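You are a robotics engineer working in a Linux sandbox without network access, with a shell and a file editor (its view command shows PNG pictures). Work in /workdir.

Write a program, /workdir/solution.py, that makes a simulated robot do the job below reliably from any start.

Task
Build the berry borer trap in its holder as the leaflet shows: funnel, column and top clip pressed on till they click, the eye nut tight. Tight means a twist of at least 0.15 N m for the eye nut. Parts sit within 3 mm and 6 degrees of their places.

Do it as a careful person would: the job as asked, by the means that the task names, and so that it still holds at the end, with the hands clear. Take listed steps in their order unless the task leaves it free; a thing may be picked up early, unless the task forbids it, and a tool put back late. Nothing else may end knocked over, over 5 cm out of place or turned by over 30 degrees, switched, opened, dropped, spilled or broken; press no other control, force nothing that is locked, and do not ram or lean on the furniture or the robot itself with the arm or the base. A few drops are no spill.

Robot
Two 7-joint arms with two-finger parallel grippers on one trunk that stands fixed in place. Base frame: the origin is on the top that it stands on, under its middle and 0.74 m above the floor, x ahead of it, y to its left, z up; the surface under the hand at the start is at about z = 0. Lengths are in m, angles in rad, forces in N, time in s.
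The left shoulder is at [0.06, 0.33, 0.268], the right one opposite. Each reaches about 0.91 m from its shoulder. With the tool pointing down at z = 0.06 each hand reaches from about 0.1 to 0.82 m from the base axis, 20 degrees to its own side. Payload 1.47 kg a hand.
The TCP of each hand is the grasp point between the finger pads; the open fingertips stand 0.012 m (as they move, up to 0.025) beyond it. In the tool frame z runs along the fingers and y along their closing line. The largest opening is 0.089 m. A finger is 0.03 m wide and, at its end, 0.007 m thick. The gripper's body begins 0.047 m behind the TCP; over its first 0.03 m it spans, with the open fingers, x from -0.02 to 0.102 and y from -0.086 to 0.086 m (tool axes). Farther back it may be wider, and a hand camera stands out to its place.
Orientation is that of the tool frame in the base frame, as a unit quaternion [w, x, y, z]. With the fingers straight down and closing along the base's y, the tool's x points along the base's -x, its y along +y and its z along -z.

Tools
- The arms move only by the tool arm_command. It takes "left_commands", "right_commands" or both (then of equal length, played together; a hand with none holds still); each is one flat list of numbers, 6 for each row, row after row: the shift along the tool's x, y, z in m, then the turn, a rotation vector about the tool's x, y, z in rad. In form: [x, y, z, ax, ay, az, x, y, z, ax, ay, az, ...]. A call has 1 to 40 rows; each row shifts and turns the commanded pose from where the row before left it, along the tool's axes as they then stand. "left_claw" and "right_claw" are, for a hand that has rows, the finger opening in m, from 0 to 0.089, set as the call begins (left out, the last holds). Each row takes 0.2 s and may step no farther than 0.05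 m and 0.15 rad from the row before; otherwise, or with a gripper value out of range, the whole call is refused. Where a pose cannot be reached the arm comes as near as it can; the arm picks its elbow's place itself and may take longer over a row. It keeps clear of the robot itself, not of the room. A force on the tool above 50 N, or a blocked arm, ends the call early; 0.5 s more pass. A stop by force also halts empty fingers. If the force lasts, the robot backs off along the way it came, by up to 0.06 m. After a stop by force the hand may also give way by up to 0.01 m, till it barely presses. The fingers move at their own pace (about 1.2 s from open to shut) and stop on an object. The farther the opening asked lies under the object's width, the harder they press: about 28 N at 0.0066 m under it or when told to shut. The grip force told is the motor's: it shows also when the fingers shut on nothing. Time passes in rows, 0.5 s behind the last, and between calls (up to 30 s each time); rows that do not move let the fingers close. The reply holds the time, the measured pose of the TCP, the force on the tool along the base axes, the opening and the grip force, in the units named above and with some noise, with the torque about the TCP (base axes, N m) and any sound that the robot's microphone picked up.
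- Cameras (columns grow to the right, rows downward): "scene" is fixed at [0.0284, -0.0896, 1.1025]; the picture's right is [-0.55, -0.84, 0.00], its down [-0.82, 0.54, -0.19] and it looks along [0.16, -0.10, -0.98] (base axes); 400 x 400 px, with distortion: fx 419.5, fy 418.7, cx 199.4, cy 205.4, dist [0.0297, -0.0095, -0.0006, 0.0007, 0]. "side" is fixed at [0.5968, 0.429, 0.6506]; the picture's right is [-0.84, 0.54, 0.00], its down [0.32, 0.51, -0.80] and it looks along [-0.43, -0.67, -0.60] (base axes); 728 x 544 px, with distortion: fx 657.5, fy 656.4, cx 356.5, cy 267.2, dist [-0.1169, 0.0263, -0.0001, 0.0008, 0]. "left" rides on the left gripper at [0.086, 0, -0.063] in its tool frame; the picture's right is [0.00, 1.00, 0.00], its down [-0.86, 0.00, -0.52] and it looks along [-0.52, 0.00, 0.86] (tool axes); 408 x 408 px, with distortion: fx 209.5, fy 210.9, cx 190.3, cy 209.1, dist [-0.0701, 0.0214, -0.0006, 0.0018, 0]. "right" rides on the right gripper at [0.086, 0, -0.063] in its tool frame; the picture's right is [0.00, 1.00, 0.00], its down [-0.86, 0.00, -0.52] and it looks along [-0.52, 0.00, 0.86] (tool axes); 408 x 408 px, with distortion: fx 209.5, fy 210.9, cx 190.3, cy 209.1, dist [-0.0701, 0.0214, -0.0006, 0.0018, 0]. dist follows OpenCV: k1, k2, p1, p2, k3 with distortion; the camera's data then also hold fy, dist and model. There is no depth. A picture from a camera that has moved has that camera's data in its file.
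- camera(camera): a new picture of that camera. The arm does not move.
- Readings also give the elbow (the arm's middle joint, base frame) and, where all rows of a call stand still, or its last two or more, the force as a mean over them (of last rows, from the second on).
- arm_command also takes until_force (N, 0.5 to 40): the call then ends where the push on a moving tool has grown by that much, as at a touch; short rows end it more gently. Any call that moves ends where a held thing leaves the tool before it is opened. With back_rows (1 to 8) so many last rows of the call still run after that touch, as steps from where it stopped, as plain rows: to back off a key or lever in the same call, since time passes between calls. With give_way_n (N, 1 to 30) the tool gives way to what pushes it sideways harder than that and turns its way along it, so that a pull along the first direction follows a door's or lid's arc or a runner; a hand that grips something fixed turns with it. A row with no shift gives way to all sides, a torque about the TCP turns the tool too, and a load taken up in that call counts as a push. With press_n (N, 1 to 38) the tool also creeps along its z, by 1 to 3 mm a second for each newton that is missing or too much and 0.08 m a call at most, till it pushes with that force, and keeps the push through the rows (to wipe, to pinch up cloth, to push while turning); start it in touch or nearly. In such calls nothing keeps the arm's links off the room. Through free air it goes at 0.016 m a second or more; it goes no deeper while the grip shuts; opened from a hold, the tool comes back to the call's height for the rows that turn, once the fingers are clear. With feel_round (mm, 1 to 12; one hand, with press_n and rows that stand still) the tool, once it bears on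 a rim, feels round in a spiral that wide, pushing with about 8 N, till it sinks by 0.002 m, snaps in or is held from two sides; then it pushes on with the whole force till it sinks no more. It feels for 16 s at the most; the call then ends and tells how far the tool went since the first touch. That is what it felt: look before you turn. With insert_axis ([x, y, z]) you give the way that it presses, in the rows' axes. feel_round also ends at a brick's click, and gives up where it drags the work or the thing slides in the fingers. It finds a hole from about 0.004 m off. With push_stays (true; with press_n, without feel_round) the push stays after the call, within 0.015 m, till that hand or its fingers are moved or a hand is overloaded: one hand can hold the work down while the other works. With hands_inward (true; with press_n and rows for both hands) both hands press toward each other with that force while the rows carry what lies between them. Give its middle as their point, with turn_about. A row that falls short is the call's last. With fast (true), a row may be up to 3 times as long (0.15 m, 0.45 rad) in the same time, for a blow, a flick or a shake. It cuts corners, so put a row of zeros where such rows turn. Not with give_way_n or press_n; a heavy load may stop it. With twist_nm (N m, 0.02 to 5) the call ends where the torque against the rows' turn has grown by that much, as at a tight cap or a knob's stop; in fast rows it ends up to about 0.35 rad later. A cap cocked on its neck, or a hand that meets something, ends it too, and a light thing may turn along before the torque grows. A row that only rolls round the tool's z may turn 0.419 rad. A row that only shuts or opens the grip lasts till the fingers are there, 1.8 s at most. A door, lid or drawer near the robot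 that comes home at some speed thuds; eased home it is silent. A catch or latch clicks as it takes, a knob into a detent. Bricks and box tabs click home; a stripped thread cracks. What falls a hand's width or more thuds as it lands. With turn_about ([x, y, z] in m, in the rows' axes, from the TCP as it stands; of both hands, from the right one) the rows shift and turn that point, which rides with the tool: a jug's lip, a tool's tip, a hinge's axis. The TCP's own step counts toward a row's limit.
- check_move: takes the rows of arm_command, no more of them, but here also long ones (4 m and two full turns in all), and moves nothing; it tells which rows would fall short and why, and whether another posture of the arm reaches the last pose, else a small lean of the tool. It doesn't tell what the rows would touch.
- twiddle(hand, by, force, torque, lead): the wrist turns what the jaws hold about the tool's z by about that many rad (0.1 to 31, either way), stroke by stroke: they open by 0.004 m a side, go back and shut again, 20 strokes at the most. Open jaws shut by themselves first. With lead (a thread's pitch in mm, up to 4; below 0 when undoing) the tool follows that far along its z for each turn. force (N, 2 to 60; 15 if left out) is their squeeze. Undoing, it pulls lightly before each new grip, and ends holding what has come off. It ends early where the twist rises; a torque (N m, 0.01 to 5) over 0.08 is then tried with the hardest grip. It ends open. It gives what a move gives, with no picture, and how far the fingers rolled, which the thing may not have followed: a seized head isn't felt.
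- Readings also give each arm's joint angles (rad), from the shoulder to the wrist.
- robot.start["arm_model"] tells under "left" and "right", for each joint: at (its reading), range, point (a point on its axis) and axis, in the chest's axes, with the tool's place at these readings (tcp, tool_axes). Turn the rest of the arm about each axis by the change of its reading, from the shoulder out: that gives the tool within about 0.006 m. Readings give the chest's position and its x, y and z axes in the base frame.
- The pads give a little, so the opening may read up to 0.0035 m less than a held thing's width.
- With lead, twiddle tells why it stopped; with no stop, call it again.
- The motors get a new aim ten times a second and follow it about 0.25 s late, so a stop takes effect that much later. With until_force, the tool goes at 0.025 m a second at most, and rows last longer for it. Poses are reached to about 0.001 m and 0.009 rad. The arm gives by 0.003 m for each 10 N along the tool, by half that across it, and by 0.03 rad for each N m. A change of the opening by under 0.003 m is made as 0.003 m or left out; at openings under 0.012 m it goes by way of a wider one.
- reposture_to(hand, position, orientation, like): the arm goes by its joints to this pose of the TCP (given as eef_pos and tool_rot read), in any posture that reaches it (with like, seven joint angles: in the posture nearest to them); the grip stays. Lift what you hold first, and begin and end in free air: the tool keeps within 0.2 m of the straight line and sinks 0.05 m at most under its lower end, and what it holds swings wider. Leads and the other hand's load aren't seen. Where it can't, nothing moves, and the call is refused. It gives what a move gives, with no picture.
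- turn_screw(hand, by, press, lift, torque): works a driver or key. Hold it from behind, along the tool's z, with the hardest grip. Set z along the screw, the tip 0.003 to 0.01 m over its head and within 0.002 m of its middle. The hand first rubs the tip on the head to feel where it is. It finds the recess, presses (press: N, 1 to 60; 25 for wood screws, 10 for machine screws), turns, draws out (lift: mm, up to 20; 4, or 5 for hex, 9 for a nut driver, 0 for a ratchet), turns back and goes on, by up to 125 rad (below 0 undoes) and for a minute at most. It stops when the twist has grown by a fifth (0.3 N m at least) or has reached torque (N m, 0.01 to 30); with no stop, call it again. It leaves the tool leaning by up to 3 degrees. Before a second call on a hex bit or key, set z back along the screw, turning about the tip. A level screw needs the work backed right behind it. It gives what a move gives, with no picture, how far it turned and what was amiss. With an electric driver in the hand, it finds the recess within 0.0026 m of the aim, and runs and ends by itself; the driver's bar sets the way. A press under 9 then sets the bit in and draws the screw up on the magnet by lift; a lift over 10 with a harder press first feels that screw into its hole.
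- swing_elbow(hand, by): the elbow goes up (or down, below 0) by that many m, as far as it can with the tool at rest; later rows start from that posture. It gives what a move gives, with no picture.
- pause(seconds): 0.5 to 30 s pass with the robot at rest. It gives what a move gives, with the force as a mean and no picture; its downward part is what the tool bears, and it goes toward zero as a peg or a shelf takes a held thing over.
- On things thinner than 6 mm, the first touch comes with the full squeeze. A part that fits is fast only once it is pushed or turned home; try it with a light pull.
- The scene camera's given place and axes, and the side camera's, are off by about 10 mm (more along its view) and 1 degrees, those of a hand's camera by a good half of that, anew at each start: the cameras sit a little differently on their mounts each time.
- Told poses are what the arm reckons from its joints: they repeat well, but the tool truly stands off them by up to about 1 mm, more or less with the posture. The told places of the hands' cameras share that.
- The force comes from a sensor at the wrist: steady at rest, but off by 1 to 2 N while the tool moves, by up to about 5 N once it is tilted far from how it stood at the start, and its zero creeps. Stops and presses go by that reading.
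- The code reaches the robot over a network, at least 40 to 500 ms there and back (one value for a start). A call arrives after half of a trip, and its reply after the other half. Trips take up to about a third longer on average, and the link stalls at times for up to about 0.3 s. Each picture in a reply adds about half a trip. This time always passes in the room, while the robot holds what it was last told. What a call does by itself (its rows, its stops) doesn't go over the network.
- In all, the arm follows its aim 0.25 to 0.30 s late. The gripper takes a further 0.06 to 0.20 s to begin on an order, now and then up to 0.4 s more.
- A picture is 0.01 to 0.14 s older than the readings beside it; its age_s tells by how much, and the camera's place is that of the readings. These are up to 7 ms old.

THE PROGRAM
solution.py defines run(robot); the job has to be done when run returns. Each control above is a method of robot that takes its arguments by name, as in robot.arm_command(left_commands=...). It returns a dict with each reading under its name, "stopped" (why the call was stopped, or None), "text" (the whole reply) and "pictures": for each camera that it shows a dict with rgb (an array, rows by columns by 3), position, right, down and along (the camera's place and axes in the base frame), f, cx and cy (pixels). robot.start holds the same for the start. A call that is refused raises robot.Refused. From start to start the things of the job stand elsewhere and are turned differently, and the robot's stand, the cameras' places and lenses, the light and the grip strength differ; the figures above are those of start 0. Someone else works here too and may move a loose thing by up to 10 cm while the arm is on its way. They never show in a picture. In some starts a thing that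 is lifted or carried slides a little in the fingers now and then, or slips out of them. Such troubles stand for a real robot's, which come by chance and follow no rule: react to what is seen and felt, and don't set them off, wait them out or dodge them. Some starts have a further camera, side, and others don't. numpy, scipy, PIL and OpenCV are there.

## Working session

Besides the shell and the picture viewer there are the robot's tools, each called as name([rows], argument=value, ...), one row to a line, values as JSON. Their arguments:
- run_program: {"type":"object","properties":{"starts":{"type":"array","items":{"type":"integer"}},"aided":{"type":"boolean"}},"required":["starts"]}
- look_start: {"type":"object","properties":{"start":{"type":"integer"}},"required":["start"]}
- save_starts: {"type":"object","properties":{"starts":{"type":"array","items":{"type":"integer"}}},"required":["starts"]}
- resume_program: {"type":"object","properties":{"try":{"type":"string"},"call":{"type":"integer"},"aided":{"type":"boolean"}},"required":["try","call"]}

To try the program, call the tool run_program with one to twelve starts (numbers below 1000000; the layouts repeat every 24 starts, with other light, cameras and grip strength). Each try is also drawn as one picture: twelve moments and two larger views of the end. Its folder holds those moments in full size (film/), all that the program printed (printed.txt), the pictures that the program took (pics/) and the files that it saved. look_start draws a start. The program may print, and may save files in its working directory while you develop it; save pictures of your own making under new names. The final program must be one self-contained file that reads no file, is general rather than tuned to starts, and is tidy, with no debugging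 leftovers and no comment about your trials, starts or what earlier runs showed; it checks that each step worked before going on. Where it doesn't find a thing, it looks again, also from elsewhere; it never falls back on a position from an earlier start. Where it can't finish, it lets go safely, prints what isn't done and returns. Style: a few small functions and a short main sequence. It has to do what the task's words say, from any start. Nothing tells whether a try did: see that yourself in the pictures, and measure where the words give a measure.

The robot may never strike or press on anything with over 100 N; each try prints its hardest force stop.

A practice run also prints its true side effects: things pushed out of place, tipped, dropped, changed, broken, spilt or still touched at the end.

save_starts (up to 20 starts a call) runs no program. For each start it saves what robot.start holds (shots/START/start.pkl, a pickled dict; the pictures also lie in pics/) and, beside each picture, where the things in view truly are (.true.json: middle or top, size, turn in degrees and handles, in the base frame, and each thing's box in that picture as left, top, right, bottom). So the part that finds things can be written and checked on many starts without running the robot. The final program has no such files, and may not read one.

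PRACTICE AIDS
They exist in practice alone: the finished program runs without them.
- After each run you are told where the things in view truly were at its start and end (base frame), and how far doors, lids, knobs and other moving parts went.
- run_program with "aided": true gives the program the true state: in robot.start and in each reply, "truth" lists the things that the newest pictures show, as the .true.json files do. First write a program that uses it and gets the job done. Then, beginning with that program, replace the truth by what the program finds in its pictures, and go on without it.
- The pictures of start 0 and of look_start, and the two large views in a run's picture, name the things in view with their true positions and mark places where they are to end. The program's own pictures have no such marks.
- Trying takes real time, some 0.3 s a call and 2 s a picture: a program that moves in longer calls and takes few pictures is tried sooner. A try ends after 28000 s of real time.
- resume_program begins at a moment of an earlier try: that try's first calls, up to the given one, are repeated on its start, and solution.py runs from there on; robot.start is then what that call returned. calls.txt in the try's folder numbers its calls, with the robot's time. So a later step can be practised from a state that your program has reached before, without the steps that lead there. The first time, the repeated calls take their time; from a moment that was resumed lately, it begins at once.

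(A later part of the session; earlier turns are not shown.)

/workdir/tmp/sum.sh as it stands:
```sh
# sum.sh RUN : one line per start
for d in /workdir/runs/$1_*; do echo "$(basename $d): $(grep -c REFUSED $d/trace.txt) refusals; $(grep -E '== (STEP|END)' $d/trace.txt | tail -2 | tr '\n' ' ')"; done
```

run_program(starts=[5,6,103,104,105,106,107,108,109,110,111,112])

```text
start 5: the program ran to its end; ended at 1290 s after 552 calls; force stops 0; side effects: none; picture: runs/029_start5/film.png
truly, at the start (base frame, m): catch jar middle [0.19, -0.197, 0.031], turned -80.0 degrees; lift strainer middle [0.048, -0.189, 0.039], turned -82.0 degrees; trap vane middle [0.288, -0.468, 0.04], turned -90.0 degrees; trap vane middle [0.324, -0.468, 0.04], turned -90.0 degrees; trap vane middle [0.36, -0.468, 0.04], turned -90.0 degrees; trap vane middle [0.396, -0.468, 0.04], turned -90.0 degrees; lure vial middle [0.106, -0.489, 0.026], turned 74.0 degrees; rain roof middle [0.361, -0.666, 0.016], turned 164.0 degrees; trap funnel middle [0.271, 0.038, 0.038], turned -84.0 degrees; slotted column middle [0.479, -0.356, 0.018], turned 87.0 degrees; top clip middle [0.296, -0.131, 0.029], turned -178.0 degrees; eye nut middle [0.401, 0.154, 0.008], turned -86.0 degrees; leaflet middle [0.612, -0.237, 0.133], turned -86.0 degrees
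truly, at the end (base frame, m): catch jar middle [0.298, -0.253, 0.039], turned -91.0 degrees; lift strainer middle [0.298, -0.254, 0.051], turned -92.0 degrees; trap vane middle [0.335, -0.254, 0.146], turned -2.0 degrees; trap vane middle [0.299, -0.216, 0.146], turned -91.0 degrees; trap vane middle [0.261, -0.252, 0.146], turned -1.0 degrees; trap vane middle [0.297, -0.29, 0.146], turned -92.0 degrees; lure vial middle [0.297, -0.254, 0.184], turned 176.0 degrees; rain roof middle [0.298, -0.254, 0.219], turned -136.0 degrees; trap funnel middle [0.298, -0.253, 0.098], turned -91.0 degrees; slotted column middle [0.298, -0.253, 0.153], turned 89.0 degrees; top clip middle [0.298, -0.253, 0.214], turned 179.0 degrees; eye nut middle [0.298, -0.253, 0.253], turned 61.0 degrees
the right hand did not get there (stopped in row 2 (right hand): the held thing left the tool; the commanded pose is now the measured one)
the lure vial is not where it was
the lure vial is not where it was
the lure vial is nowhere to be seen
the lure vial is nowhere to be seen
the lure vial is nowhere to be seen

start 6: the program ran to its end; ended at 585 s after 387 calls; force stops 0; side effects: none; picture: runs/029_start6/film.png
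truly, at the start (base frame, m): catch jar middle [0.183, -0.251, 0.031], turned 171.0 degrees; lift strainer middle [0.349, 0.252, 0.039], turned -137.0 degrees; trap vane middle [0.245, -0.379, 0.04], turned -91.0 degrees; trap vane middle [0.281, -0.379, 0.04], turned -91.0 degrees; trap vane middle [0.317, -0.38, 0.04], turned -91.0 degrees; trap vane middle [0.353, -0.381, 0.04], turned -91.0 degrees; lure vial middle [0.171, -0.194, 0.026], turned -71.0 degrees; rain roof middle [0.203, -0.543, 0.016], turned 175.0 degrees; trap funnel middle [0.201, 0.076, 0.038], turned -128.0 degrees; slotted column middle [0.386, -0.199, 0.018], turned 156.0 degrees; top clip middle [0.103, -0.1, 0.029], turned -48.0 degrees; eye nut middle [0.432, 0.069, 0.008], turned 37.0 degrees; leaflet middle [0.601, -0.125, 0.133], turned -101.0 degrees
truly, at the end (base frame, m): 
the lift strainer catches 58 mm above its seat
the lift strainer catches 59 mm above its seat
the lift strainer catches 59 mm above its seat
the lift strainer catches 59 mm above its seat
the lift strainer catches 59 mm above its seat
the lift strainer catches 59 mm above its seat
the lift strainer catches 59 mm above its seat
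the lift strainer catches 59 mm above its seat
the lift strainer could not be passed to the other hand
the lift strainer catches 59 mm above its seat
Stopped: the lift strainer could not be handled. Not done: lift strainer, funnel, column, vane, vane, vane, vane, lure vial, top clip, rain roof, eye nut.

start 103: the program ran to its end; ended at 842 s after 417 calls; force stops 0; side effects: none; picture: runs/029_start103/film.png
truly, at the start (base frame, m): catch jar middle [0.124, -0.118, 0.031], turned 156.0 degrees; lift strainer middle [0.397, -0.086, 0.039], turned 30.0 degrees; trap vane middle [0.309, -0.225, 0.04], turned -85.0 degrees; trap vane middle [0.345, -0.222, 0.04], turned -85.0 degrees; trap vane middle [0.381, -0.219, 0.04], turned -85.0 degrees; trap vane middle [0.417, -0.216, 0.04], turned -85.0 degrees; lure vial middle [0.169, -0.053, 0.026], turned 99.0 degrees; rain roof middle [0.3, -0.366, 0.016], turned 55.0 degrees; trap funnel middle [0.269, 0.106, 0.038], turned 118.0 degrees; slotted column middle [0.404, 0.191, 0.018], turned 68.0 degrees; top clip middle [0.158, -0.223, 0.029], turned 47.0 degrees; eye nut middle [0.086, 0.067, 0.008], turned -86.0 degrees; leaflet middle [0.616, -0.065, 0.133], turned -79.0 degrees
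truly, at the end (base frame, m): catch jar middle [0.302, -0.01, 0.039], turned -177.0 degrees; lift strainer middle [0.302, -0.01, 0.051], turned 5.0 degrees; trap vane middle [0.339, -0.007, 0.146], turned -177.0 degrees; trap vane middle [0.304, -0.046, 0.146], turned -87.0 degrees; trap vane middle [0.264, -0.012, 0.146], turned 3.0 degrees; trap vane middle [0.3, 0.027, 0.146], turned -87.0 degrees; lure vial middle [0.302, -0.009, 0.184], turned 60.0 degrees; rain roof middle [0.302, -0.01, 0.219], turned 74.0 degrees; trap funnel middle [0.302, -0.01, 0.098], turned 93.0 degrees; slotted column middle [0.302, -0.01, 0.153], turned -176.0 degrees; top clip middle [0.302, -0.01, 0.214], turned 4.0 degrees; eye nut middle [0.302, -0.01, 0.253], turned -8.0 degrees
the lift strainer is not where it was

start 104: the program ran to its end; ended at 814 s after 443 calls; force stops 0; side effects: none; picture: runs/029_start104/film.png
truly, at the start (base frame, m): catch jar middle [0.159, -0.126, 0.031], turned -108.0 degrees; lift strainer middle [-0.006, 0.178, 0.039], turned 160.0 degrees; trap vane middle [0.434, -0.274, 0.04], turned -39.0 degrees; trap vane middle [0.456, -0.246, 0.04], turned -39.0 degrees; trap vane middle [0.479, -0.218, 0.04], turned -39.0 degrees; trap vane middle [0.502, -0.19, 0.04], turned -39.0 degrees; lure vial middle [0.097, -0.067, 0.026], turned 56.0 degrees; rain roof middle [0.609, -0.349, 0.016], turned -151.0 degrees; trap funnel middle [0.124, 0.095, 0.038], turned -72.0 degrees; slotted column middle [0.228, -0.409, 0.018], turned 76.0 degrees; top clip middle [0.354, -0.215, 0.029], turned 73.0 degrees; eye nut middle [-0.008, -0.216, 0.008], turned 96.0 degrees; leaflet middle [0.55, 0.035, 0.133], turned -37.0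 degrees
truly, at the end (base frame, m): catch jar middle [0.274, -0.13, 0.039], turned -131.0 degrees; lift strainer middle [0.275, -0.13, 0.051], turned -41.0 degrees; trap vane middle [0.302, -0.154, 0.146], turned -41.0 degrees; trap vane middle [0.298, -0.102, 0.146], turned -131.0 degrees; trap vane middle [0.246, -0.106, 0.146], turned -41.0 degrees; trap vane middle [0.249, -0.158, 0.146], turned 49.0 degrees; lure vial middle [0.274, -0.13, 0.184], turned 108.0 degrees; rain roof middle [0.275, -0.129, 0.219], turned -100.0 degrees; trap funnel middle [0.274, -0.13, 0.098], turned -131.0 degrees; slotted column middle [0.274, -0.13, 0.153], turned 49.0 degrees; top clip middle [0.274, -0.13, 0.214], turned 49.0 degrees; eye nut middle [0.274, -0.13, 0.253], turned 46.0 degrees
the funnel is not where it was

start 105: the program ran to its end; ended at 776 s after 413 calls; force stops 0; side effects: none; picture: runs/029_start105/film.png
truly, at the start (base frame, m): catch jar middle [0.16, -0.209, 0.031], turned 161.0 degrees; lift strainer middle [0.324, 0.231, 0.039], turned 172.0 degrees; trap vane middle [0.272, -0.409, 0.04], turned -89.0 degrees; trap vane middle [0.308, -0.408, 0.04], turned -89.0 degrees; trap vane middle [0.344, -0.407, 0.04], turned -89.0 degrees; trap vane middle [0.38, -0.407, 0.04], turned -89.0 degrees; lure vial middle [0.427, -0.49, 0.026], turned -141.0 degrees; rain roof middle [0.384, -0.645, 0.016], turned -171.0 degrees; trap funnel middle [0.208, 0.04, 0.038], turned -82.0 degrees; slotted column middle [0.407, -0.282, 0.018], turned 77.0 degrees; top clip middle [0.339, -0.015, 0.029], turned -35.0 degrees; eye nut middle [0.153, -0.096, 0.008], turned -79.0 degrees; leaflet middle [0.606, -0.247, 0.133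], turned -96.0 degrees
truly, at the end (base frame, m): catch jar middle [0.28, -0.194, 0.039], turned 180.0 degrees; lift strainer middle [0.279, -0.194, 0.051], turned 90.0 degrees; trap vane middle [0.317, -0.194, 0.146], turned 180.0 degrees; trap vane middle [0.28, -0.156, 0.146], turned -90.0 degrees; trap vane middle [0.243, -0.194, 0.146], turned 1.0 degrees; trap vane middle [0.279, -0.231, 0.146], turned -90.0 degrees; lure vial middle [0.28, -0.194, 0.184], turned -94.0 degrees; rain roof middle [0.28, -0.194, 0.219], turned -158.0 degrees; trap funnel middle [0.28, -0.194, 0.098], turned -90.0 degrees; slotted column middle [0.28, -0.194, 0.153], turned 90.0 degrees; top clip middle [0.28, -0.194, 0.214], turned -90.0 degrees; eye nut middle [0.28, -0.194, 0.253], turned 107.0 degrees

start 106: the program ran to its end; ended at 889 s after 434 calls; force stops 0; side effects: none; picture: runs/029_start106/film.png
truly, at the start (base frame, m): catch jar middle [0.227, -0.034, 0.031], turned 130.0 degrees; lift strainer middle [0.25, -0.311, 0.039], turned 85.0 degrees; trap vane middle [0.243, -0.395, 0.04], turned -89.0 degrees; trap vane middle [0.279, -0.394, 0.04], turned -89.0 degrees; trap vane middle [0.315, -0.393, 0.04], turned -89.0 degrees; trap vane middle [0.351, -0.392, 0.04], turned -89.0 degrees; lure vial middle [0.163, -0.575, 0.026], turned -48.0 degrees; rain roof middle [0.473, -0.501, 0.016], turned -82.0 degrees; trap funnel middle [0.243, 0.094, 0.038], turned 87.0 degrees; slotted column middle [0.371, -0.222, 0.018], turned -179.0 degrees; top clip middle [0.129, -0.076, 0.029], turned 109.0 degrees; eye nut middle [0.028, 0.077, 0.008], turned 0.0 degrees; leaflet middle [0.544, -0.179, 0.133], turned -84.0 degrees
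truly, at the end (base frame, m): catch jar middle [0.249, -0.18, 0.039], turned -178.0 degrees; lift strainer middle [0.25, -0.181, 0.051], turned 92.0 degrees; trap vane middle [0.287, -0.178, 0.146], turned -178.0 degrees; trap vane middle [0.251, -0.216, 0.146], turned 92.0 degrees; trap vane middle [0.212, -0.181, 0.146], turned 3.0 degrees; trap vane middle [0.248, -0.142, 0.146], turned -88.0 degrees; lure vial middle [0.25, -0.179, 0.184], turned 98.0 degrees; rain roof middle [0.25, -0.18, 0.219], turned -30.0 degrees; trap funnel middle [0.249, -0.18, 0.098], turned 92.0 degrees; slotted column middle [0.249, -0.18, 0.153], turned -177.0 degrees; top clip middle [0.249, -0.18, 0.214], turned 93.0 degrees; eye nut middle [0.418, -0.045, 0.008], turned -173.0 degrees
the left hand did not get there (out of reach)
the eye nut is not where it was
the eye nut is not where it was
the eye nut is not where it was
the eye nut is not where it was
the eye nut is not where it was
the eye nut is not where it was
the eye nut is not where it was
the eye nut is not where it was
the eye nut is not where it was
the eye nut is not where it was
Stopped: the eye nut could not be handled. Not done: eye nut.

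start 107: the program ran to its end; ended at 927 s after 481 calls; force stops 0; side effects: none; picture: runs/029_start107/film.png
truly, at the start (base frame, m): catch jar middle [0.442, -0.101, 0.031], turned -88.0 degrees; lift strainer middle [0.169, -0.273, 0.039], turned -102.0 degrees; trap vane middle [0.341, -0.378, 0.04], turned -84.0 degrees; trap vane middle [0.377, -0.374, 0.04], turned -84.0 degrees; trap vane middle [0.413, -0.37, 0.04], turned -84.0 degrees; trap vane middle [0.449, -0.366, 0.04], turned -84.0 degrees; lure vial middle [0.207, -0.209, 0.026], turned -48.0 degrees; rain roof middle [0.42, -0.542, 0.016], turned -112.0 degrees; trap funnel middle [0.325, 0.1, 0.038], turned -110.0 degrees; slotted column middle [0.465, 0.0, 0.018], turned 91.0 degrees; top clip middle [0.124, -0.121, 0.029], turned -113.0 degrees; eye nut middle [0.415, 0.283, 0.008], turned -11.0 degrees; leaflet middle [0.667, -0.193, 0.133], turned -72.0 degrees
truly, at the end (base frame, m): catch jar middle [0.329, -0.163, 0.039], turned -84.0 degrees; lift strainer middle [0.329, -0.163, 0.051], turned -84.0 degrees; trap vane middle [0.365, -0.159, 0.146], turned 7.0 degrees; trap vane middle [0.325, -0.126, 0.146], turned -84.0 degrees; trap vane middle [0.246, 0.025, 0.025], turned 91.0 degrees; trap vane middle [0.449, -0.366, 0.04], turned -84.0 degrees; lure vial middle [0.207, -0.209, 0.026], turned -48.0 degrees; rain roof middle [0.42, -0.542, 0.016], turned -112.0 degrees; trap funnel middle [0.329, -0.163, 0.098], turned -174.0 degrees; slotted column middle [0.329, -0.163, 0.153], turned 96.0 degrees; top clip middle [0.124, -0.121, 0.029], turned -113.0 degrees; eye nut middle [0.415, 0.283, 0.008], turned -11.0 degrees
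the vane is not where it was
the vane is nowhere to be seen
the vane is nowhere to be seen
the vane is nowhere to be seen
the vane is nowhere to be seen
the vane catches 29 mm above its seat
the vane catches 28 mm above its seat
the vane could not be passed to the other hand
the vane could not be passed to the other hand
the vane could not be passed to the other hand
Stopped: the vane could not be handled. Not done: vane, vane, lure vial, top clip, rain roof, eye nut.

start 108: the program ran to its end; ended at 998 s after 434 calls; force stops 0; side effects: none; picture: runs/029_start108/film.png
truly, at the start (base frame, m): catch jar middle [0.252, -0.399, 0.031], turned -25.0 degrees; lift strainer middle [-0.051, -0.082, 0.039], turned 120.0 degrees; trap vane middle [0.462, -0.382, 0.04], turned -44.0 degrees; trap vane middle [0.487, -0.356, 0.04], turned -44.0 degrees; trap vane middle [0.512, -0.33, 0.04], turned -44.0 degrees; trap vane middle [0.537, -0.305, 0.04], turned -44.0 degrees; lure vial middle [0.382, -0.322, 0.026], turned -44.0 degrees; rain roof middle [0.565, -0.603, 0.016], turned -39.0 degrees; trap funnel middle [0.225, -0.064, 0.038], turned 71.0 degrees; slotted column middle [0.371, -0.496, 0.018], turned 120.0 degrees; top clip middle [0.467, -0.196, 0.029], turned 134.0 degrees; eye nut middle [0.064, -0.123, 0.008], turned 102.0 degrees; leaflet middle [0.462, 0.057, 0.133], turned -41.0 degrees
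truly, at the end (base frame, m): catch jar middle [0.316, -0.225, 0.039], turned -46.0 degrees; lift strainer middle [0.317, -0.225, 0.051], turned -46.0 degrees; trap vane middle [0.289, -0.251, 0.146], turned 45.0 degrees; trap vane middle [0.342, -0.251, 0.146], turned -45.0 degrees; trap vane middle [0.342, -0.198, 0.146], turned 45.0 degrees; trap vane middle [0.289, -0.198, 0.146], turned -45.0 degrees; lure vial middle [0.316, -0.226, 0.184], turned -12.0 degrees; rain roof middle [0.316, -0.225, 0.219], turned 21.0 degrees; trap funnel middle [0.316, -0.225, 0.098], turned 45.0 degrees; slotted column middle [0.316, -0.225, 0.153], turned -45.0 degrees; top clip middle [0.316, -0.225, 0.214], turned 135.0 degrees; eye nut middle [0.316, -0.225, 0.253], turned 59.0 degrees; leaflet middle [0.462, 0.057, 0.133], turned -41.0 degrees
the column is not where it was
the left hand did not get there (stopped in row 2 (left hand): the held thing left the tool; the commanded pose is now the measured one)

start 109: the program ran to its end; ended at 771 s after 405 calls; force stops 0; side effects: none; picture: runs/029_start109/film.png
truly, at the start (base frame, m): catch jar middle [0.356, -0.125, 0.031], turned -83.0 degrees; lift strainer middle [0.377, 0.156, 0.039], turned -170.0 degrees; trap vane middle [0.238, -0.235, 0.04], turned -94.0 degrees; trap vane middle [0.274, -0.238, 0.04], turned -94.0 degrees; trap vane middle [0.31, -0.24, 0.04], turned -94.0 degrees; trap vane middle [0.346, -0.243, 0.04], turned -94.0 degrees; lure vial middle [0.371, -0.032, 0.026], turned -67.0 degrees; rain roof middle [0.357, -0.426, 0.016], turned 176.0 degrees; trap funnel middle [0.161, 0.107, 0.038], turned 62.0 degrees; slotted column middle [0.359, 0.048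, 0.018], turned 108.0 degrees; top clip middle [0.059, -0.159, 0.029], turned 135.0 degrees; eye nut middle [0.344, 0.254, 0.008], turned 133.0 degrees; leaflet middle [0.572, 0.09, 0.133], turned -85.0 degrees
truly, at the end (base frame, m): catch jar middle [0.264, -0.022, 0.039], turned -95.0 degrees; lift strainer middle [0.265, -0.021, 0.051], turned 174.0 degrees; trap vane middle [0.261, -0.059, 0.146], turned -96.0 degrees; trap vane middle [0.228, -0.018, 0.146], turned -6.0 degrees; trap vane middle [0.268, 0.015, 0.146], turned -95.0 degrees; trap vane middle [0.302, -0.025, 0.146], turned -6.0 degrees; lure vial middle [0.264, -0.022, 0.184], turned -74.0 degrees; rain roof middle [0.264, -0.021, 0.219], turned -102.0 degrees; trap funnel middle [0.264, -0.022, 0.098], turned 84.0 degrees; slotted column middle [0.264, -0.022, 0.153], turned 84.0 degrees; top clip middle [0.264, -0.022, 0.214], turned 175.0 degrees; eye nut middle [0.264, -0.022, 0.253], turned 10.0 degrees

start 110: the program ran to its end; ended at 763 s after 448 calls; force stops 0; side effects: none; picture: runs/029_start110/film.png
truly, at the start (base frame, m): catch jar middle [0.428, -0.114, 0.031], turned 58.0 degrees; lift strainer middle [0.197, 0.153, 0.039], turned -118.0 degrees; trap vane middle [0.273, -0.444, 0.04], turned -86.0 degrees; trap vane middle [0.308, -0.441, 0.04], turned -86.0 degrees; trap vane middle [0.344, -0.439, 0.04], turned -86.0 degrees; trap vane middle [0.38, -0.436, 0.04], turned -86.0 degrees; lure vial middle [0.087, -0.188, 0.026], turned -90.0 degrees; rain roof middle [0.535, -0.538, 0.016], turned -100.0 degrees; trap funnel middle [0.277, -0.083, 0.038], turned 171.0 degrees; slotted column middle [0.362, -0.271, 0.018], turned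 -149.0 degrees; top clip middle [0.427, -0.357, 0.029], turned -66.0 degrees; eye nut middle [0.124, -0.054, 0.008], turned -86.0 degrees; leaflet middle [0.606, -0.188, 0.133], turned -89.0 degrees
truly, at the end (base frame, m): catch jar middle [0.269, -0.229, 0.039], turned 3.0 degrees; lift strainer middle [0.269, -0.229, 0.051], turned 3.0 degrees; trap vane middle [0.306, -0.227, 0.146], turned 3.0 degrees; trap vane middle [0.267, -0.191, 0.146], turned 93.0 degrees; trap vane middle [0.232, -0.23, 0.146], turned 3.0 degrees; trap vane middle [0.271, -0.266, 0.146], turned -87.0 degrees; lure vial middle [0.269, -0.229, 0.184], turned -61.0 degrees; rain roof middle [0.269, -0.229, 0.219], turned -50.0 degrees; trap funnel middle [0.269, -0.229, 0.098], turned 93.0 degrees; slotted column middle [0.269, -0.229, 0.153], turned 93.0 degrees; top clip middle [0.269, -0.229, 0.214], turned 3.0 degrees; eye nut middle [0.269, -0.229, 0.253], turned 36.0 degrees

start 111: the program ran to its end; ended at 925 s after 499 calls; force stops 0; side effects: none; picture: runs/029_start111/film.png
truly, at the start (base frame, m): catch jar middle [0.332, -0.027, 0.031], turned -110.0 degrees; lift strainer middle [0.196, 0.026, 0.039], turned 171.0 degrees; trap vane middle [0.256, -0.404, 0.04], turned -90.0 degrees; trap vane middle [0.292, -0.404, 0.04], turned -90.0 degrees; trap vane middle [0.328, -0.404, 0.04], turned -90.0 degrees; trap vane middle [0.364, -0.404, 0.04], turned -90.0 degrees; lure vial middle [0.388, -0.241, 0.026], turned -129.0 degrees; rain roof middle [0.259, -0.554, 0.016], turned -10.0 degrees; trap funnel middle [0.34, 0.127, 0.038], turned -92.0 degrees; slotted column middle [0.404, -0.508, 0.018], turned -162.0 degrees; top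 clip middle [0.124, -0.094, 0.029], turned -157.0 degrees; eye nut middle [0.229, -0.047, 0.008], turned 156.0 degrees; leaflet middle [0.588, -0.159, 0.133], turned -84.0 degrees; basket middle [0.214, -1.029, 0.018], turned -90.0 degrees
truly, at the end (base frame, m): catch jar middle [0.268, -0.189, 0.039], turned -92.0 degrees; lift strainer middle [0.268, -0.19, 0.051], turned 178.0 degrees; trap vane middle [0.231, -0.188, 0.146], turned -1.0 degrees; trap vane middle [0.269, -0.152, 0.146], turned -91.0 degrees; trap vane middle [0.305, -0.19, 0.146], turned -2.0 degrees; trap vane middle [0.267, -0.226, 0.146], turned -92.0 degrees; lure vial middle [0.268, -0.188, 0.184], turned -149.0 degrees; rain roof middle [0.267, -0.189, 0.219], turned 66.0 degrees; trap funnel middle [0.268, -0.189, 0.098], turned 178.0 degrees; slotted column middle [0.268, -0.189, 0.153], turned -1.0 degrees; top clip middle [0.268, -0.189, 0.214], turned 179.0 degrees; eye nut middle [0.268, -0.189, 0.253], turned 17.0 degrees
the lift strainer is not where it was
the lift strainer is nowhere to be seen
the funnel is not where it was
the left hand did not get there (stopped in row 2 (left hand): the held thing left the tool; the commanded pose is now the measured one)

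start 112: the program ran to its end; ended at 811 s after 780 calls; force stops 0; side effects: none; picture: runs/029_start112/film.png
truly, at the start (base frame, m): catch jar middle [0.339, -0.053, 0.031], turned 170.0 degrees; lift strainer middle [0.39, -0.21, 0.039], turned 120.0 degrees; trap vane middle [0.289, -0.444, 0.04], turned -87.0 degrees; trap vane middle [0.325, -0.442, 0.04], turned -87.0 degrees; trap vane middle [0.361, -0.441, 0.04], turned -87.0 degrees; trap vane middle [0.397, -0.439, 0.04], turned -87.0 degrees; lure vial middle [0.379, -0.139, 0.026], turned -85.0 degrees; rain roof middle [0.272, -0.656, 0.016], turned -37.0 degrees; trap funnel middle [0.137, 0.046, 0.038], turned 6.0 degrees; slotted column middle [0.152, -0.236, 0.018], turned -49.0 degrees; top clip middle [0.233, -0.086, 0.029], turned 115.0 degrees; eye nut middle [0.298, 0.075, 0.008], turned -37.0 degrees; leaflet middle [0.599, -0.229, 0.133], turned -78.0 degrees
truly, at the end (base frame, m): catch jar middle [0.291, -0.229, 0.039], turned -179.0 degrees; lift strainer middle [0.291, -0.229, 0.051], turned 91.0 degrees; trap vane middle [0.292, -0.266, 0.146], turned -89.0 degrees; trap vane middle [0.254, -0.229, 0.146], turned 1.0 degrees; trap vane middle [0.29, -0.192, 0.146], turned -89.0 degrees; trap vane middle [0.328, -0.228, 0.146], turned 2.0 degrees; lure vial middle [0.291, -0.229, 0.184], turned -93.0 degrees; rain roof middle [0.29, -0.228, 0.219], turned 41.0 degrees; trap funnel middle [0.291, -0.229, 0.098], turned 1.0 degrees; slotted column middle [0.291, -0.229, 0.153], turned 91.0 degrees; top clip middle [0.291, -0.229, 0.214], turned 91.0 degrees; eye nut middle [0.291, -0.229, 0.253], turned 109.0 degrees
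```

```bash
cd /workdir && export OMP_NUM_THREADS=1 OPENBLAS_NUM_THREADS=1 && bash tmp/sum.sh 029 | cut -c1-150; sed -n '/== STEP 1 /,$p' runs/029_start6/trace.txt | grep -E "CASE|lower" | head -12 | cut -c1-230; python3 tmp/cs.py 029_start6 5 7 raw
```

```text
029_start103: 0 refusals; == STEP 11 eye nut after call 336 clock 638 cpu 62 == END calls 417 cpu 73 
029_start104: 19 refusals; == STEP 11 eye nut after call 345 clock 620 cpu 62 == END calls 424 cpu 72 
029_start105: 2 refusals; == STEP 11 eye nut after call 325 clock 583 cpu 63 == END calls 411 cpu 73 
029_start106: 10 refusals; == STEP 11 eye nut after call 365 clock 753 cpu 79 == END calls 424 cpu 125 
029_start107: 0 refusals; == STEP 6 vane after call 198 clock 370 cpu 45 == END calls 481 cpu 164 
029_start108: 0 refusals; == STEP 11 eye nut after call 352 clock 777 cpu 100 == END calls 434 cpu 113 
029_start109: 2 refusals; == STEP 11 eye nut after call 322 clock 579 cpu 66 == END calls 403 cpu 75 
029_start110: 33 refusals; == STEP 11 eye nut after call 340 clock 595 cpu 75 == END calls 415 cpu 84 
029_start111: 17 refusals; == STEP 11 eye nut after call 401 clock 743 cpu 123 == END calls 482 cpu 132 
029_start112: 338 refusals; == STEP 11 eye nut after call 361 clock 634 cpu 72 == END calls 442 cpu 82 
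029_start5: 1 refusals; == STEP 11 eye nut after call 476 clock 1105 cpu 319 == END calls 551 cpu 329 
029_start6: 2 refusals; == STEP 1 lift strainer after call 67 clock 144 cpu 41 == END calls 385 cpu 62 
   CASE 7 again lift strainer: True ratings [0.5] moved [-0.5, 0.3, -0.0] turned [0.0, 0.0, -0.1] cpu 0.1
   CASE 8 load lift strainer: True ratings [0.4, 0.41] moved [0.6, 2.3, 0.5] turned [0.6, -0.7, -0.4] cpu 0.5
   CASE 9 load lift strainer: True ratings [0.49, 0.44] moved [0.1, -0.2, 0.1] turned [-0.1, -0.1, -0.0] cpu 0.7
86 arm_co L lower>touch {'until_force': 5, 'rows': '6:[1.0, 0.8, 8.2][-0.1, -0.2, -0.2]'} t174 p[262.1, -165.5, 159.9] w12.8 F[-0.5, 0.2, -0.2] 
87 arm_co L lower>touch {'until_force': 3, 'rows': '40:[0.9, -0.6, 59.5][0.0, -0.0, 0.1]'} t176 p[262.4, -165.8, 157.2] w12.8 F[-0.4, 0.4, 0.6] stopped in row 5 (left hand): FORCE
88 arm_co L lower>touch {'until_force': 8, 'rows': '2:[0.0, 0.2, -3.0][-0.1, -0.2, 0.3]'} t176 p[262.1, -165.7, 160.0] w12.8 F[-0.6, 0.2, 0.0] 
89 arm_co L lower>touch {'until_force': 5, 'rows': '1:[0.9, -0.0, -0.1][-0.0, -0.1, -0.1]'} t177 p[262.3, -167.1, 160.0] w12.8 F[-0.4, 0.1, 0.1] 
90 arm_co L lower>touch {'until_force': 3, 'rows': '40:[0.7, -0.5, 59.8][-0.0, -0.1, -0.1]'} t179 p[262.0, -166.5, 157.1] w12.8 F[-0.4, 0.2, 0.6] stopped in row 5 (left hand): FORCE
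91 arm_co L lower>touch {'until_force': 8, 'rows': '3:[0.2, -0.1, -3.0][-0.1, -0.2, -0.2]'} t180 p[262.2, -166.5, 160.4] w12.8 F[-0.5, 0.2, -0.1] 
92 arm_co L lower>touch {'until_force': 5, 'rows': '2:[-1.7, -0.0, 0.1][0.1, 0.0, -0.1]'} t181 p[262.3, -165.0, 160.3] w12.8 F[-0.4, 0.0, -0.2] 
93 arm_co L lower>touch {'until_force': 3, 'rows': '40:[0.9, -0.6, 59.8][0.1, 0.1, -0.0]'} t182 p[262.3, -165.7, 157.5] w12.8 F[-0.6, 0.1, 0.5] stopped in row 5 (left hand): FORCE
94 arm_co L lower>touch {'until_force': 8, 'rows': '3:[-0.8, 0.1, -3.0][0.2, 0.4, -0.0]'} t184 p[262.0, -163.6, 160.3] w12.8 F[-0.7, 0.1, 0.0] 
```

View /tmp/a.png

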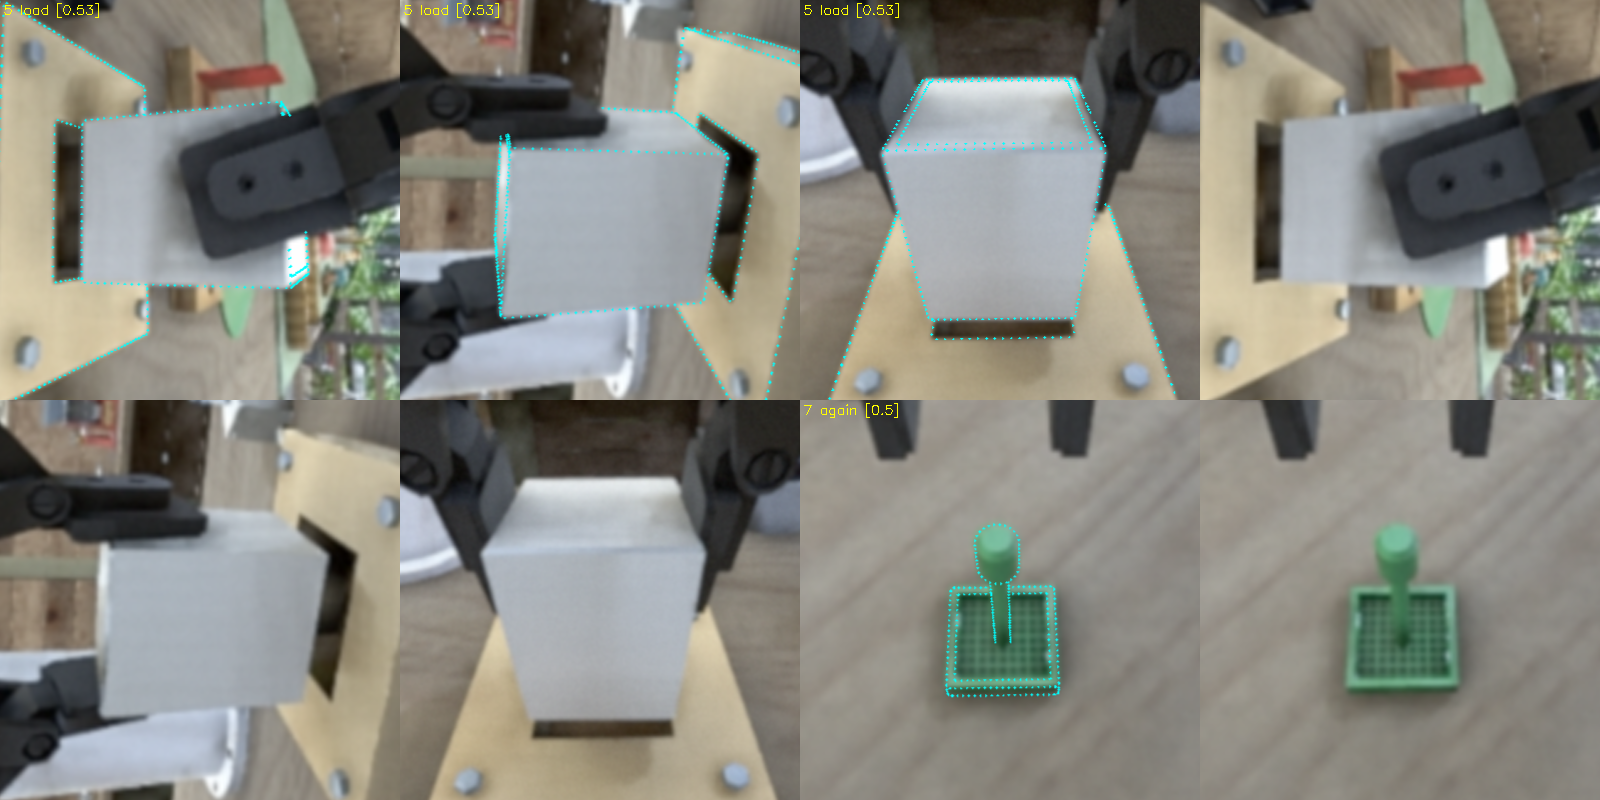

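```bash
cd /workdir && export OMP_NUM_THREADS=1 OPENBLAS_NUM_THREADS=1 && sed -n '1,/== STEP 1 /p' runs/029_start6/trace.txt | grep -E "CASE|FOUND|MOUNT" | cut -c1-170; for d in runs/029_*; do echo $d $(sed -n '1,/== STEP 0/p' $d/trace.txt | grep FOUND | sed -E 's/.*FOUND ([a-z ]+) at.*lean ([0-9]+) best ([0-9.]+) of.*views ([0-9]+)/\3:\4/'); done; python3 tmp/cs.py 029_start6 1 2 3
```

```text
   FOUND leaflet at [582.0, -121.0, 134.0] lean 0 best 0.35 of 1 new views 0
   FOUND holder at [262.0, -164.0, 16.0] lean 0 best 0.36 of 1 new views 0
   FOUND row of vanes at [298.0, -378.0, 48.0] lean 0 best 0.42 of 2 new views 0
   FOUND row of vanes at [298.0, -378.0, 48.0] lean 0 best 0.47 of 5 new views 0
   FOUND funnel at [202.0, 76.0, 38.0] lean 0 best 0.40 of 1 new views 0
   FOUND rain roof at [202.0, -543.0, 15.0] lean 0 best 0.51 of 1 new views 0
   FOUND catch jar at [183.0, -251.0, 31.0] lean 180 best 0.52 of 23 new views 1
   FOUND column at [386.0, -201.0, 18.0] lean 90 best 0.35 of 1 new views 0
   FOUND top clip at [104.0, -101.0, 28.0] lean 0 best 0.33 of 5 new views 0
   FOUND lift strainer at [349.0, 251.0, 39.0] lean 0 best 0.37 of 1 new views 0
   FOUND lure vial at [171.0, -194.0, 26.0] lean 0 best 0.42 of 1 new views 0
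   FOUND eye nut at [432.0, 68.0, 8.0] lean 110 best 0.46 of 1 new views 0
   MOUNTS [[-4.4, -4.1, -5.4, 0.5, 0.1, 0.9], [-4.0, 4.6, 3.9, -0.5, 0.1, 0.2]]
   CASE 2 again catch jar: True ratings [0.49] moved [0.5, -0.7, 0.0] turned [0.0, -0.0, 0.1] cpu 0.1
   CASE 3 load catch jar: True ratings [0.54] moved [0.5, -0.9, -0.8] turned [0.4, 0.2, -0.2] cpu 0.2
   CASE 4 load catch jar: True ratings [0.51] moved [-0.2, 0.0, -1.0] turned [-0.2, 0.3, 0.7] cpu 0.2
   CASE 5 load catch jar: True ratings [0.53] moved [-0.4, 0.2, 0.2] turned [-0.0, -0.2, -0.3] cpu 0.3
   CASE 6 seated catch jar: True ratings [0.47] moved [-0.2, -0.8, 0.7] turned [0.0, -0.4, 0.2] cpu 0.1
runs/029_start103 0.57:0 0.49:0 0.45:0 0.46:0 0.44:0 0.62:0 0.45:0 0.38:0 0.42:0 0.52:0 0.39:0 0.37:0
runs/029_start104 0.61:0 0.68:0 0.50:0 0.50:0 0.43:0 0.62:0 0.55:0 0.41:0 0.50:0 0.38:0 0.38:0 0.38:0
runs/029_start105 0.48:0 0.59:0 0.45:0 0.49:0 0.40:0 0.59:0 0.35:0 0.42:0 0.45:0 0.36:0 0.41:0 0.38:0
runs/029_start106 0.41:0 0.36:2 0.55:0 0.53:0 0.40:0 0.61:0 0.57:0 0.34:0 0.49:0 0.51:0 0.43:0 0.36:0
runs/029_start107 0.46:0 0.47:0 0.50:0 0.50:0 0.38:0 0.58:0 0.60:0 0.43:0 0.38:0 0.39:0 0.48:0 0.38:0
runs/029_start108 0.39:0 0.53:0 0.49:0 0.49:0 0.48:0 0.57:0 0.50:0 0.36:0 0.49:0 0.36:0 0.38:0 0.25:5
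runs/029_start109 0.51:0 0.43:0 0.49:0 0.48:0 0.29:0 0.64:0 0.60:0 0.54:0 0.33:0 0.43:0 0.45:0 0.44:0
runs/029_start110 0.54:0 0.33:0 0.49:0 0.49:0 0.46:0 0.58:0 0.54:0 0.29:0 0.44:0 0.39:0 0.37:0 0.30:0
runs/029_start111 0.50:0 0.46:0 0.42:0 0.51:0 0.35:0 0.58:0 0.59:0 0.53:0 0.38:0 0.42:0 0.49:0 0.47:0
runs/029_start112 0.61:0 0.67:0 0.49:0 0.49:0 0.40:0 0.58:0 0.56:0 0.46:0 0.45:0 0.52:0 0.34:0 0.34:0
runs/029_start5 0.53:0 0.57:0 0.36:0 0.46:0 0.41:0 0.56:0 0.54:0 0.38:0 0.49:0 0.41:0 0.41:0 0.43:0
runs/029_start6 0.35:0 0.36:0 0.42:0 0.47:0 0.40:0 0.51:0 0.52:1 0.35:0 0.33:0 0.37:0 0.42:0 0.46:0
```

View /tmp/a.png

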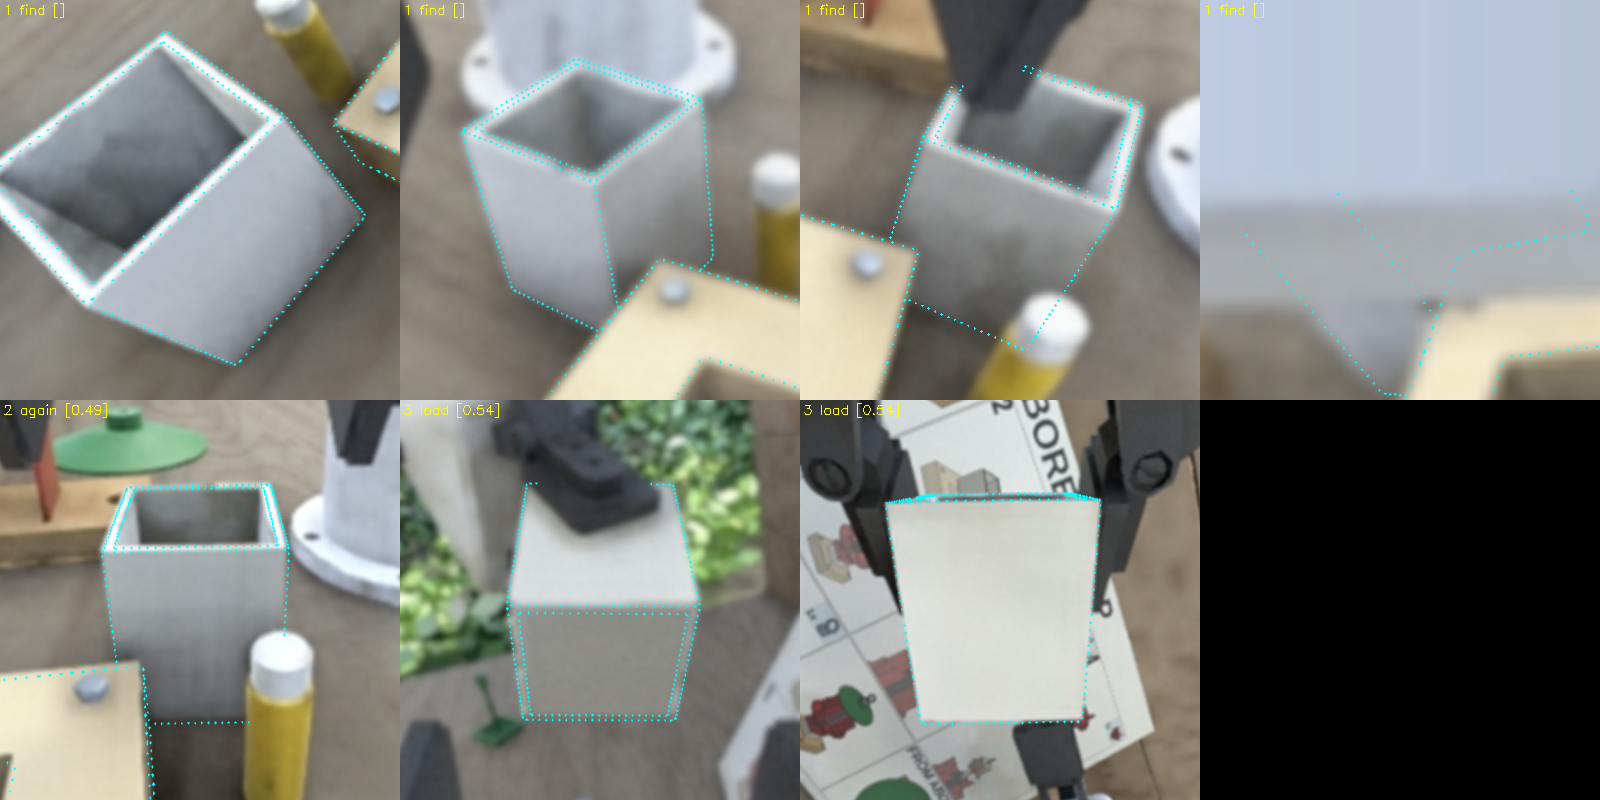

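```bash
cd /workdir && for s in 5 107 111 106; do echo "--- $s"; sed -n '/== STEP 0/,$p' runs/029_start$s/trace.txt | grep -E -B1 "FOUND|!!" | grep -v "^--" | grep -v "camera" | cut -c1-210 | head -24; done
```

```text
--- 5
142 arm_co R press_home>move {'rows': '2:[0.5, -0.0, -49.2][-0.1, 0.1, 0.2]'} t297 p[298.7, -253.9, 229.2] w9.2 F[-0.1, -0.4, -0.8] stopped in row 2 (right hand): the held thing left the tool; the commanded pos
!! the right hand did not get there (stopped in row 2 (right hand): the held thing left the tool; the commanded pose is now the measured one)
   CASE 39 seated lure vial: False ratings [0.15] moved [0.2, 0.2, 0.1] turned [0.1, 0.0, -0.1] cpu 0.5
!! the lure vial is not where it was
   FOUND lure vial at [332.0, -500.0, 8.0] lean 90 best 0.27 of 180 new views 10
!! the lure vial is not where it was
   FOUND lure vial at [332.0, -500.0, 8.0] lean 90 best 0.26 of 249 new views 15
!! the lure vial is nowhere to be seen
   FOUND lure vial at [332.0, -500.0, 8.0] lean 90 best 0.29 of 266 new views 15
!! the lure vial is nowhere to be seen
   FOUND lure vial at [332.0, -500.0, 8.0] lean 90 best 0.15 of 248 new views 15
!! the lure vial is nowhere to be seen
   FOUND lure vial at [298.0, -253.0, 183.0] lean 0 best 0.30 of 233 new views 13
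--- 107
206 arm_co R pick {'rows': '4:[-0.1, 0.4, -80.0][0.0, 0.0, 0.0]'} t383 p[413.9, -369.5, 152.1] w0.0 F[0.2, -0.5, -0.4] stopped in row 4 (right hand): the held thing left the tool; the commanded pose is now the 
!! the vane is not where it was
   FOUND vane at [414.0, -369.0, 120.0] lean 1 best 0.19 of 77 new views 15
!! the vane is nowhere to be seen
   FOUND vane at [414.0, -369.0, 120.0] lean 1 best 0.13 of 82 new views 15
!! the vane is nowhere to be seen
   FOUND vane at [414.0, -369.0, 120.0] lean 1 best 0.20 of 75 new views 15
!! the vane is nowhere to be seen
   FOUND vane at [414.0, -369.0, 120.0] lean 1 best 0.21 of 67 new views 15
!! the vane is nowhere to be seen
   FOUND vane at [413.0, -369.0, 40.0] lean 0 best 0.38 of 8 new views 2
392 arm_co R lower>touch {'until_force': 8, 'rows': '14:[24.2, 1.2, -61.6][0.0, -0.0, -0.1]'} t755 p[279.2, -169.5, 265.4] w2.7 F[0.5, -1.3, -0.6] 
!! the vane catches 29 mm above its seat
424 arm_co R lower>touch {'until_force': 8, 'rows': '14:[24.9, 1.2, -62.3][0.0, -0.1, 0.0]'} t810 p[279.0, -169.4, 265.0] w2.7 F[0.4, -0.8, -0.9] 
!! the vane catches 28 mm above its seat
430 arm_co R present>hand_over>put_down>release>move {'rows': '3:[0.0, 0.0, -50.0][0.0, 0.0, 0.0]'} t826 p[190.7, 13.5, 117.3] w16.8 F[0.6, -1.2, -0.5] 
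!! the vane could not be passed to the other hand
459 arm_co R present>hand_over>put_down>release>move {'rows': '3:[0.0, 0.0, -50.0][0.0, 0.0, 0.0]'} t888 p[227.2, 19.2, 110.8] w16.8 F[0.4, -1.0, -1.0] 
!! the vane could not be passed to the other hand
478 arm_co R present>hand_over>put_down>release>move {'rows': '2:[0.0, 0.0, -50.0][0.0, 0.0, 0.0]'} t922 p[234.6, 25.3, 124.8] w16.8 F[0.2, -1.1, -1.2] 
!! the vane could not be passed to the other hand
!! Stopped: the vane could not be handled. Not done: vane, vane, lure vial, top clip, rain roof, eye nut.
--- 111
79 arm_co L lower>touch {'until_force': 5, 'rows': '6:[-0.0, -0.3, 7.7][0.2, -0.6, 0.4]'} t153 p[267.1, -188.9, 158.8] w0.0 F[0.6, -0.2, -0.1] stopped in row 6 (left hand): the held thing left the tool; the com
!! the lift strainer is not where it was
   FOUND lift strainer at [267.0, -189.0, 111.0] lean 0 best 0.19 of 131 new views 15
!! the lift strainer is nowhere to be seen
   FOUND lift strainer at [268.0, -190.0, 51.0] lean 0 best 0.20 of 83 new views 8
140 repost L present>go  t292 p[287.1, -155.1, 229.9] w0.0 F[-2.5, -0.4, -0.3] heard: thud | stopped (left hand): the held thing left the tool; the commanded pose is now the measured one
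!! the funnel is not where it was
   FOUND funnel at [378.0, -139.0, 46.0] lean 52 best 0.48 of 7 new views 2
211 arm_co L press_home>move {'rows': '2:[0.8, 0.3, -49.1][-0.1, -0.1, -0.1]'} t421 p[267.1, -187.2, 233.9] w10.3 F[0.6, 0.2, -0.2] stopped in row 2 (left hand): the held thing left the tool; the commanded pose
!! the left hand did not get there (stopped in row 2 (left hand): the held thing left the tool; the commanded pose is now the measured one)
--- 106
217 arm_co L release>move {'rows': '1:[0.1, 0.1, -10.3][-0.0, 0.0, -0.0]'} t458 p[197.3, -181.1, 215.0] w16.8 F[0.3, 0.3, 0.3] left hand out of reach, approached as far as the arm can: row 1 (row 1: the arm wou
!! the left hand did not get there (out of reach)
385 repost L present>go  t800 p[324.4, 53.1, 277.2] w0.0 F[0.6, 0.5, 0.5] heard: thud | stopped (left hand): the held thing left the tool; the commanded pose is now the measured one
!! the eye nut is not where it was
   FOUND eye nut at [417.0, -47.0, 8.0] lean 110 best 0.36 of 2 new views 2
!! the eye nut is not where it was
   FOUND eye nut at [419.0, -46.0, 8.0] lean 110 best 0.38 of 13 new views 2
!! the eye nut is not where it was
   FOUND eye nut at [419.0, -46.0, 8.0] lean 110 best 0.39 of 2 new views 2
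!! the eye nut is not where it was
   FOUND eye nut at [418.0, -47.0, 8.0] lean 110 best 0.40 of 2 new views 2
!! the eye nut is not where it was
   FOUND eye nut at [418.0, -46.0, 8.0] lean 110 best 0.38 of 2 new views 2
!! the eye nut is not where it was
   FOUND eye nut at [418.0, -46.0, 8.0] lean 110 best 0.38 of 13 new views 2
!! the eye nut is not where it was
   FOUND eye nut at [417.0, -47.0, 8.0] lean 110 best 0.37 of 2 new views 2
!! the eye nut is not where it was
   FOUND eye nut at [418.0, -46.0, 8.0] lean 110 best 0.38 of 13 new views 2
!! the eye nut is not where it was
   FOUND eye nut at [417.0, -46.0, 8.0] lean 110 best 0.39 of 2 new views 2
!! the eye nut is not where it was
!! Stopped: the eye nut could not be handled. Not done: eye nut.
```

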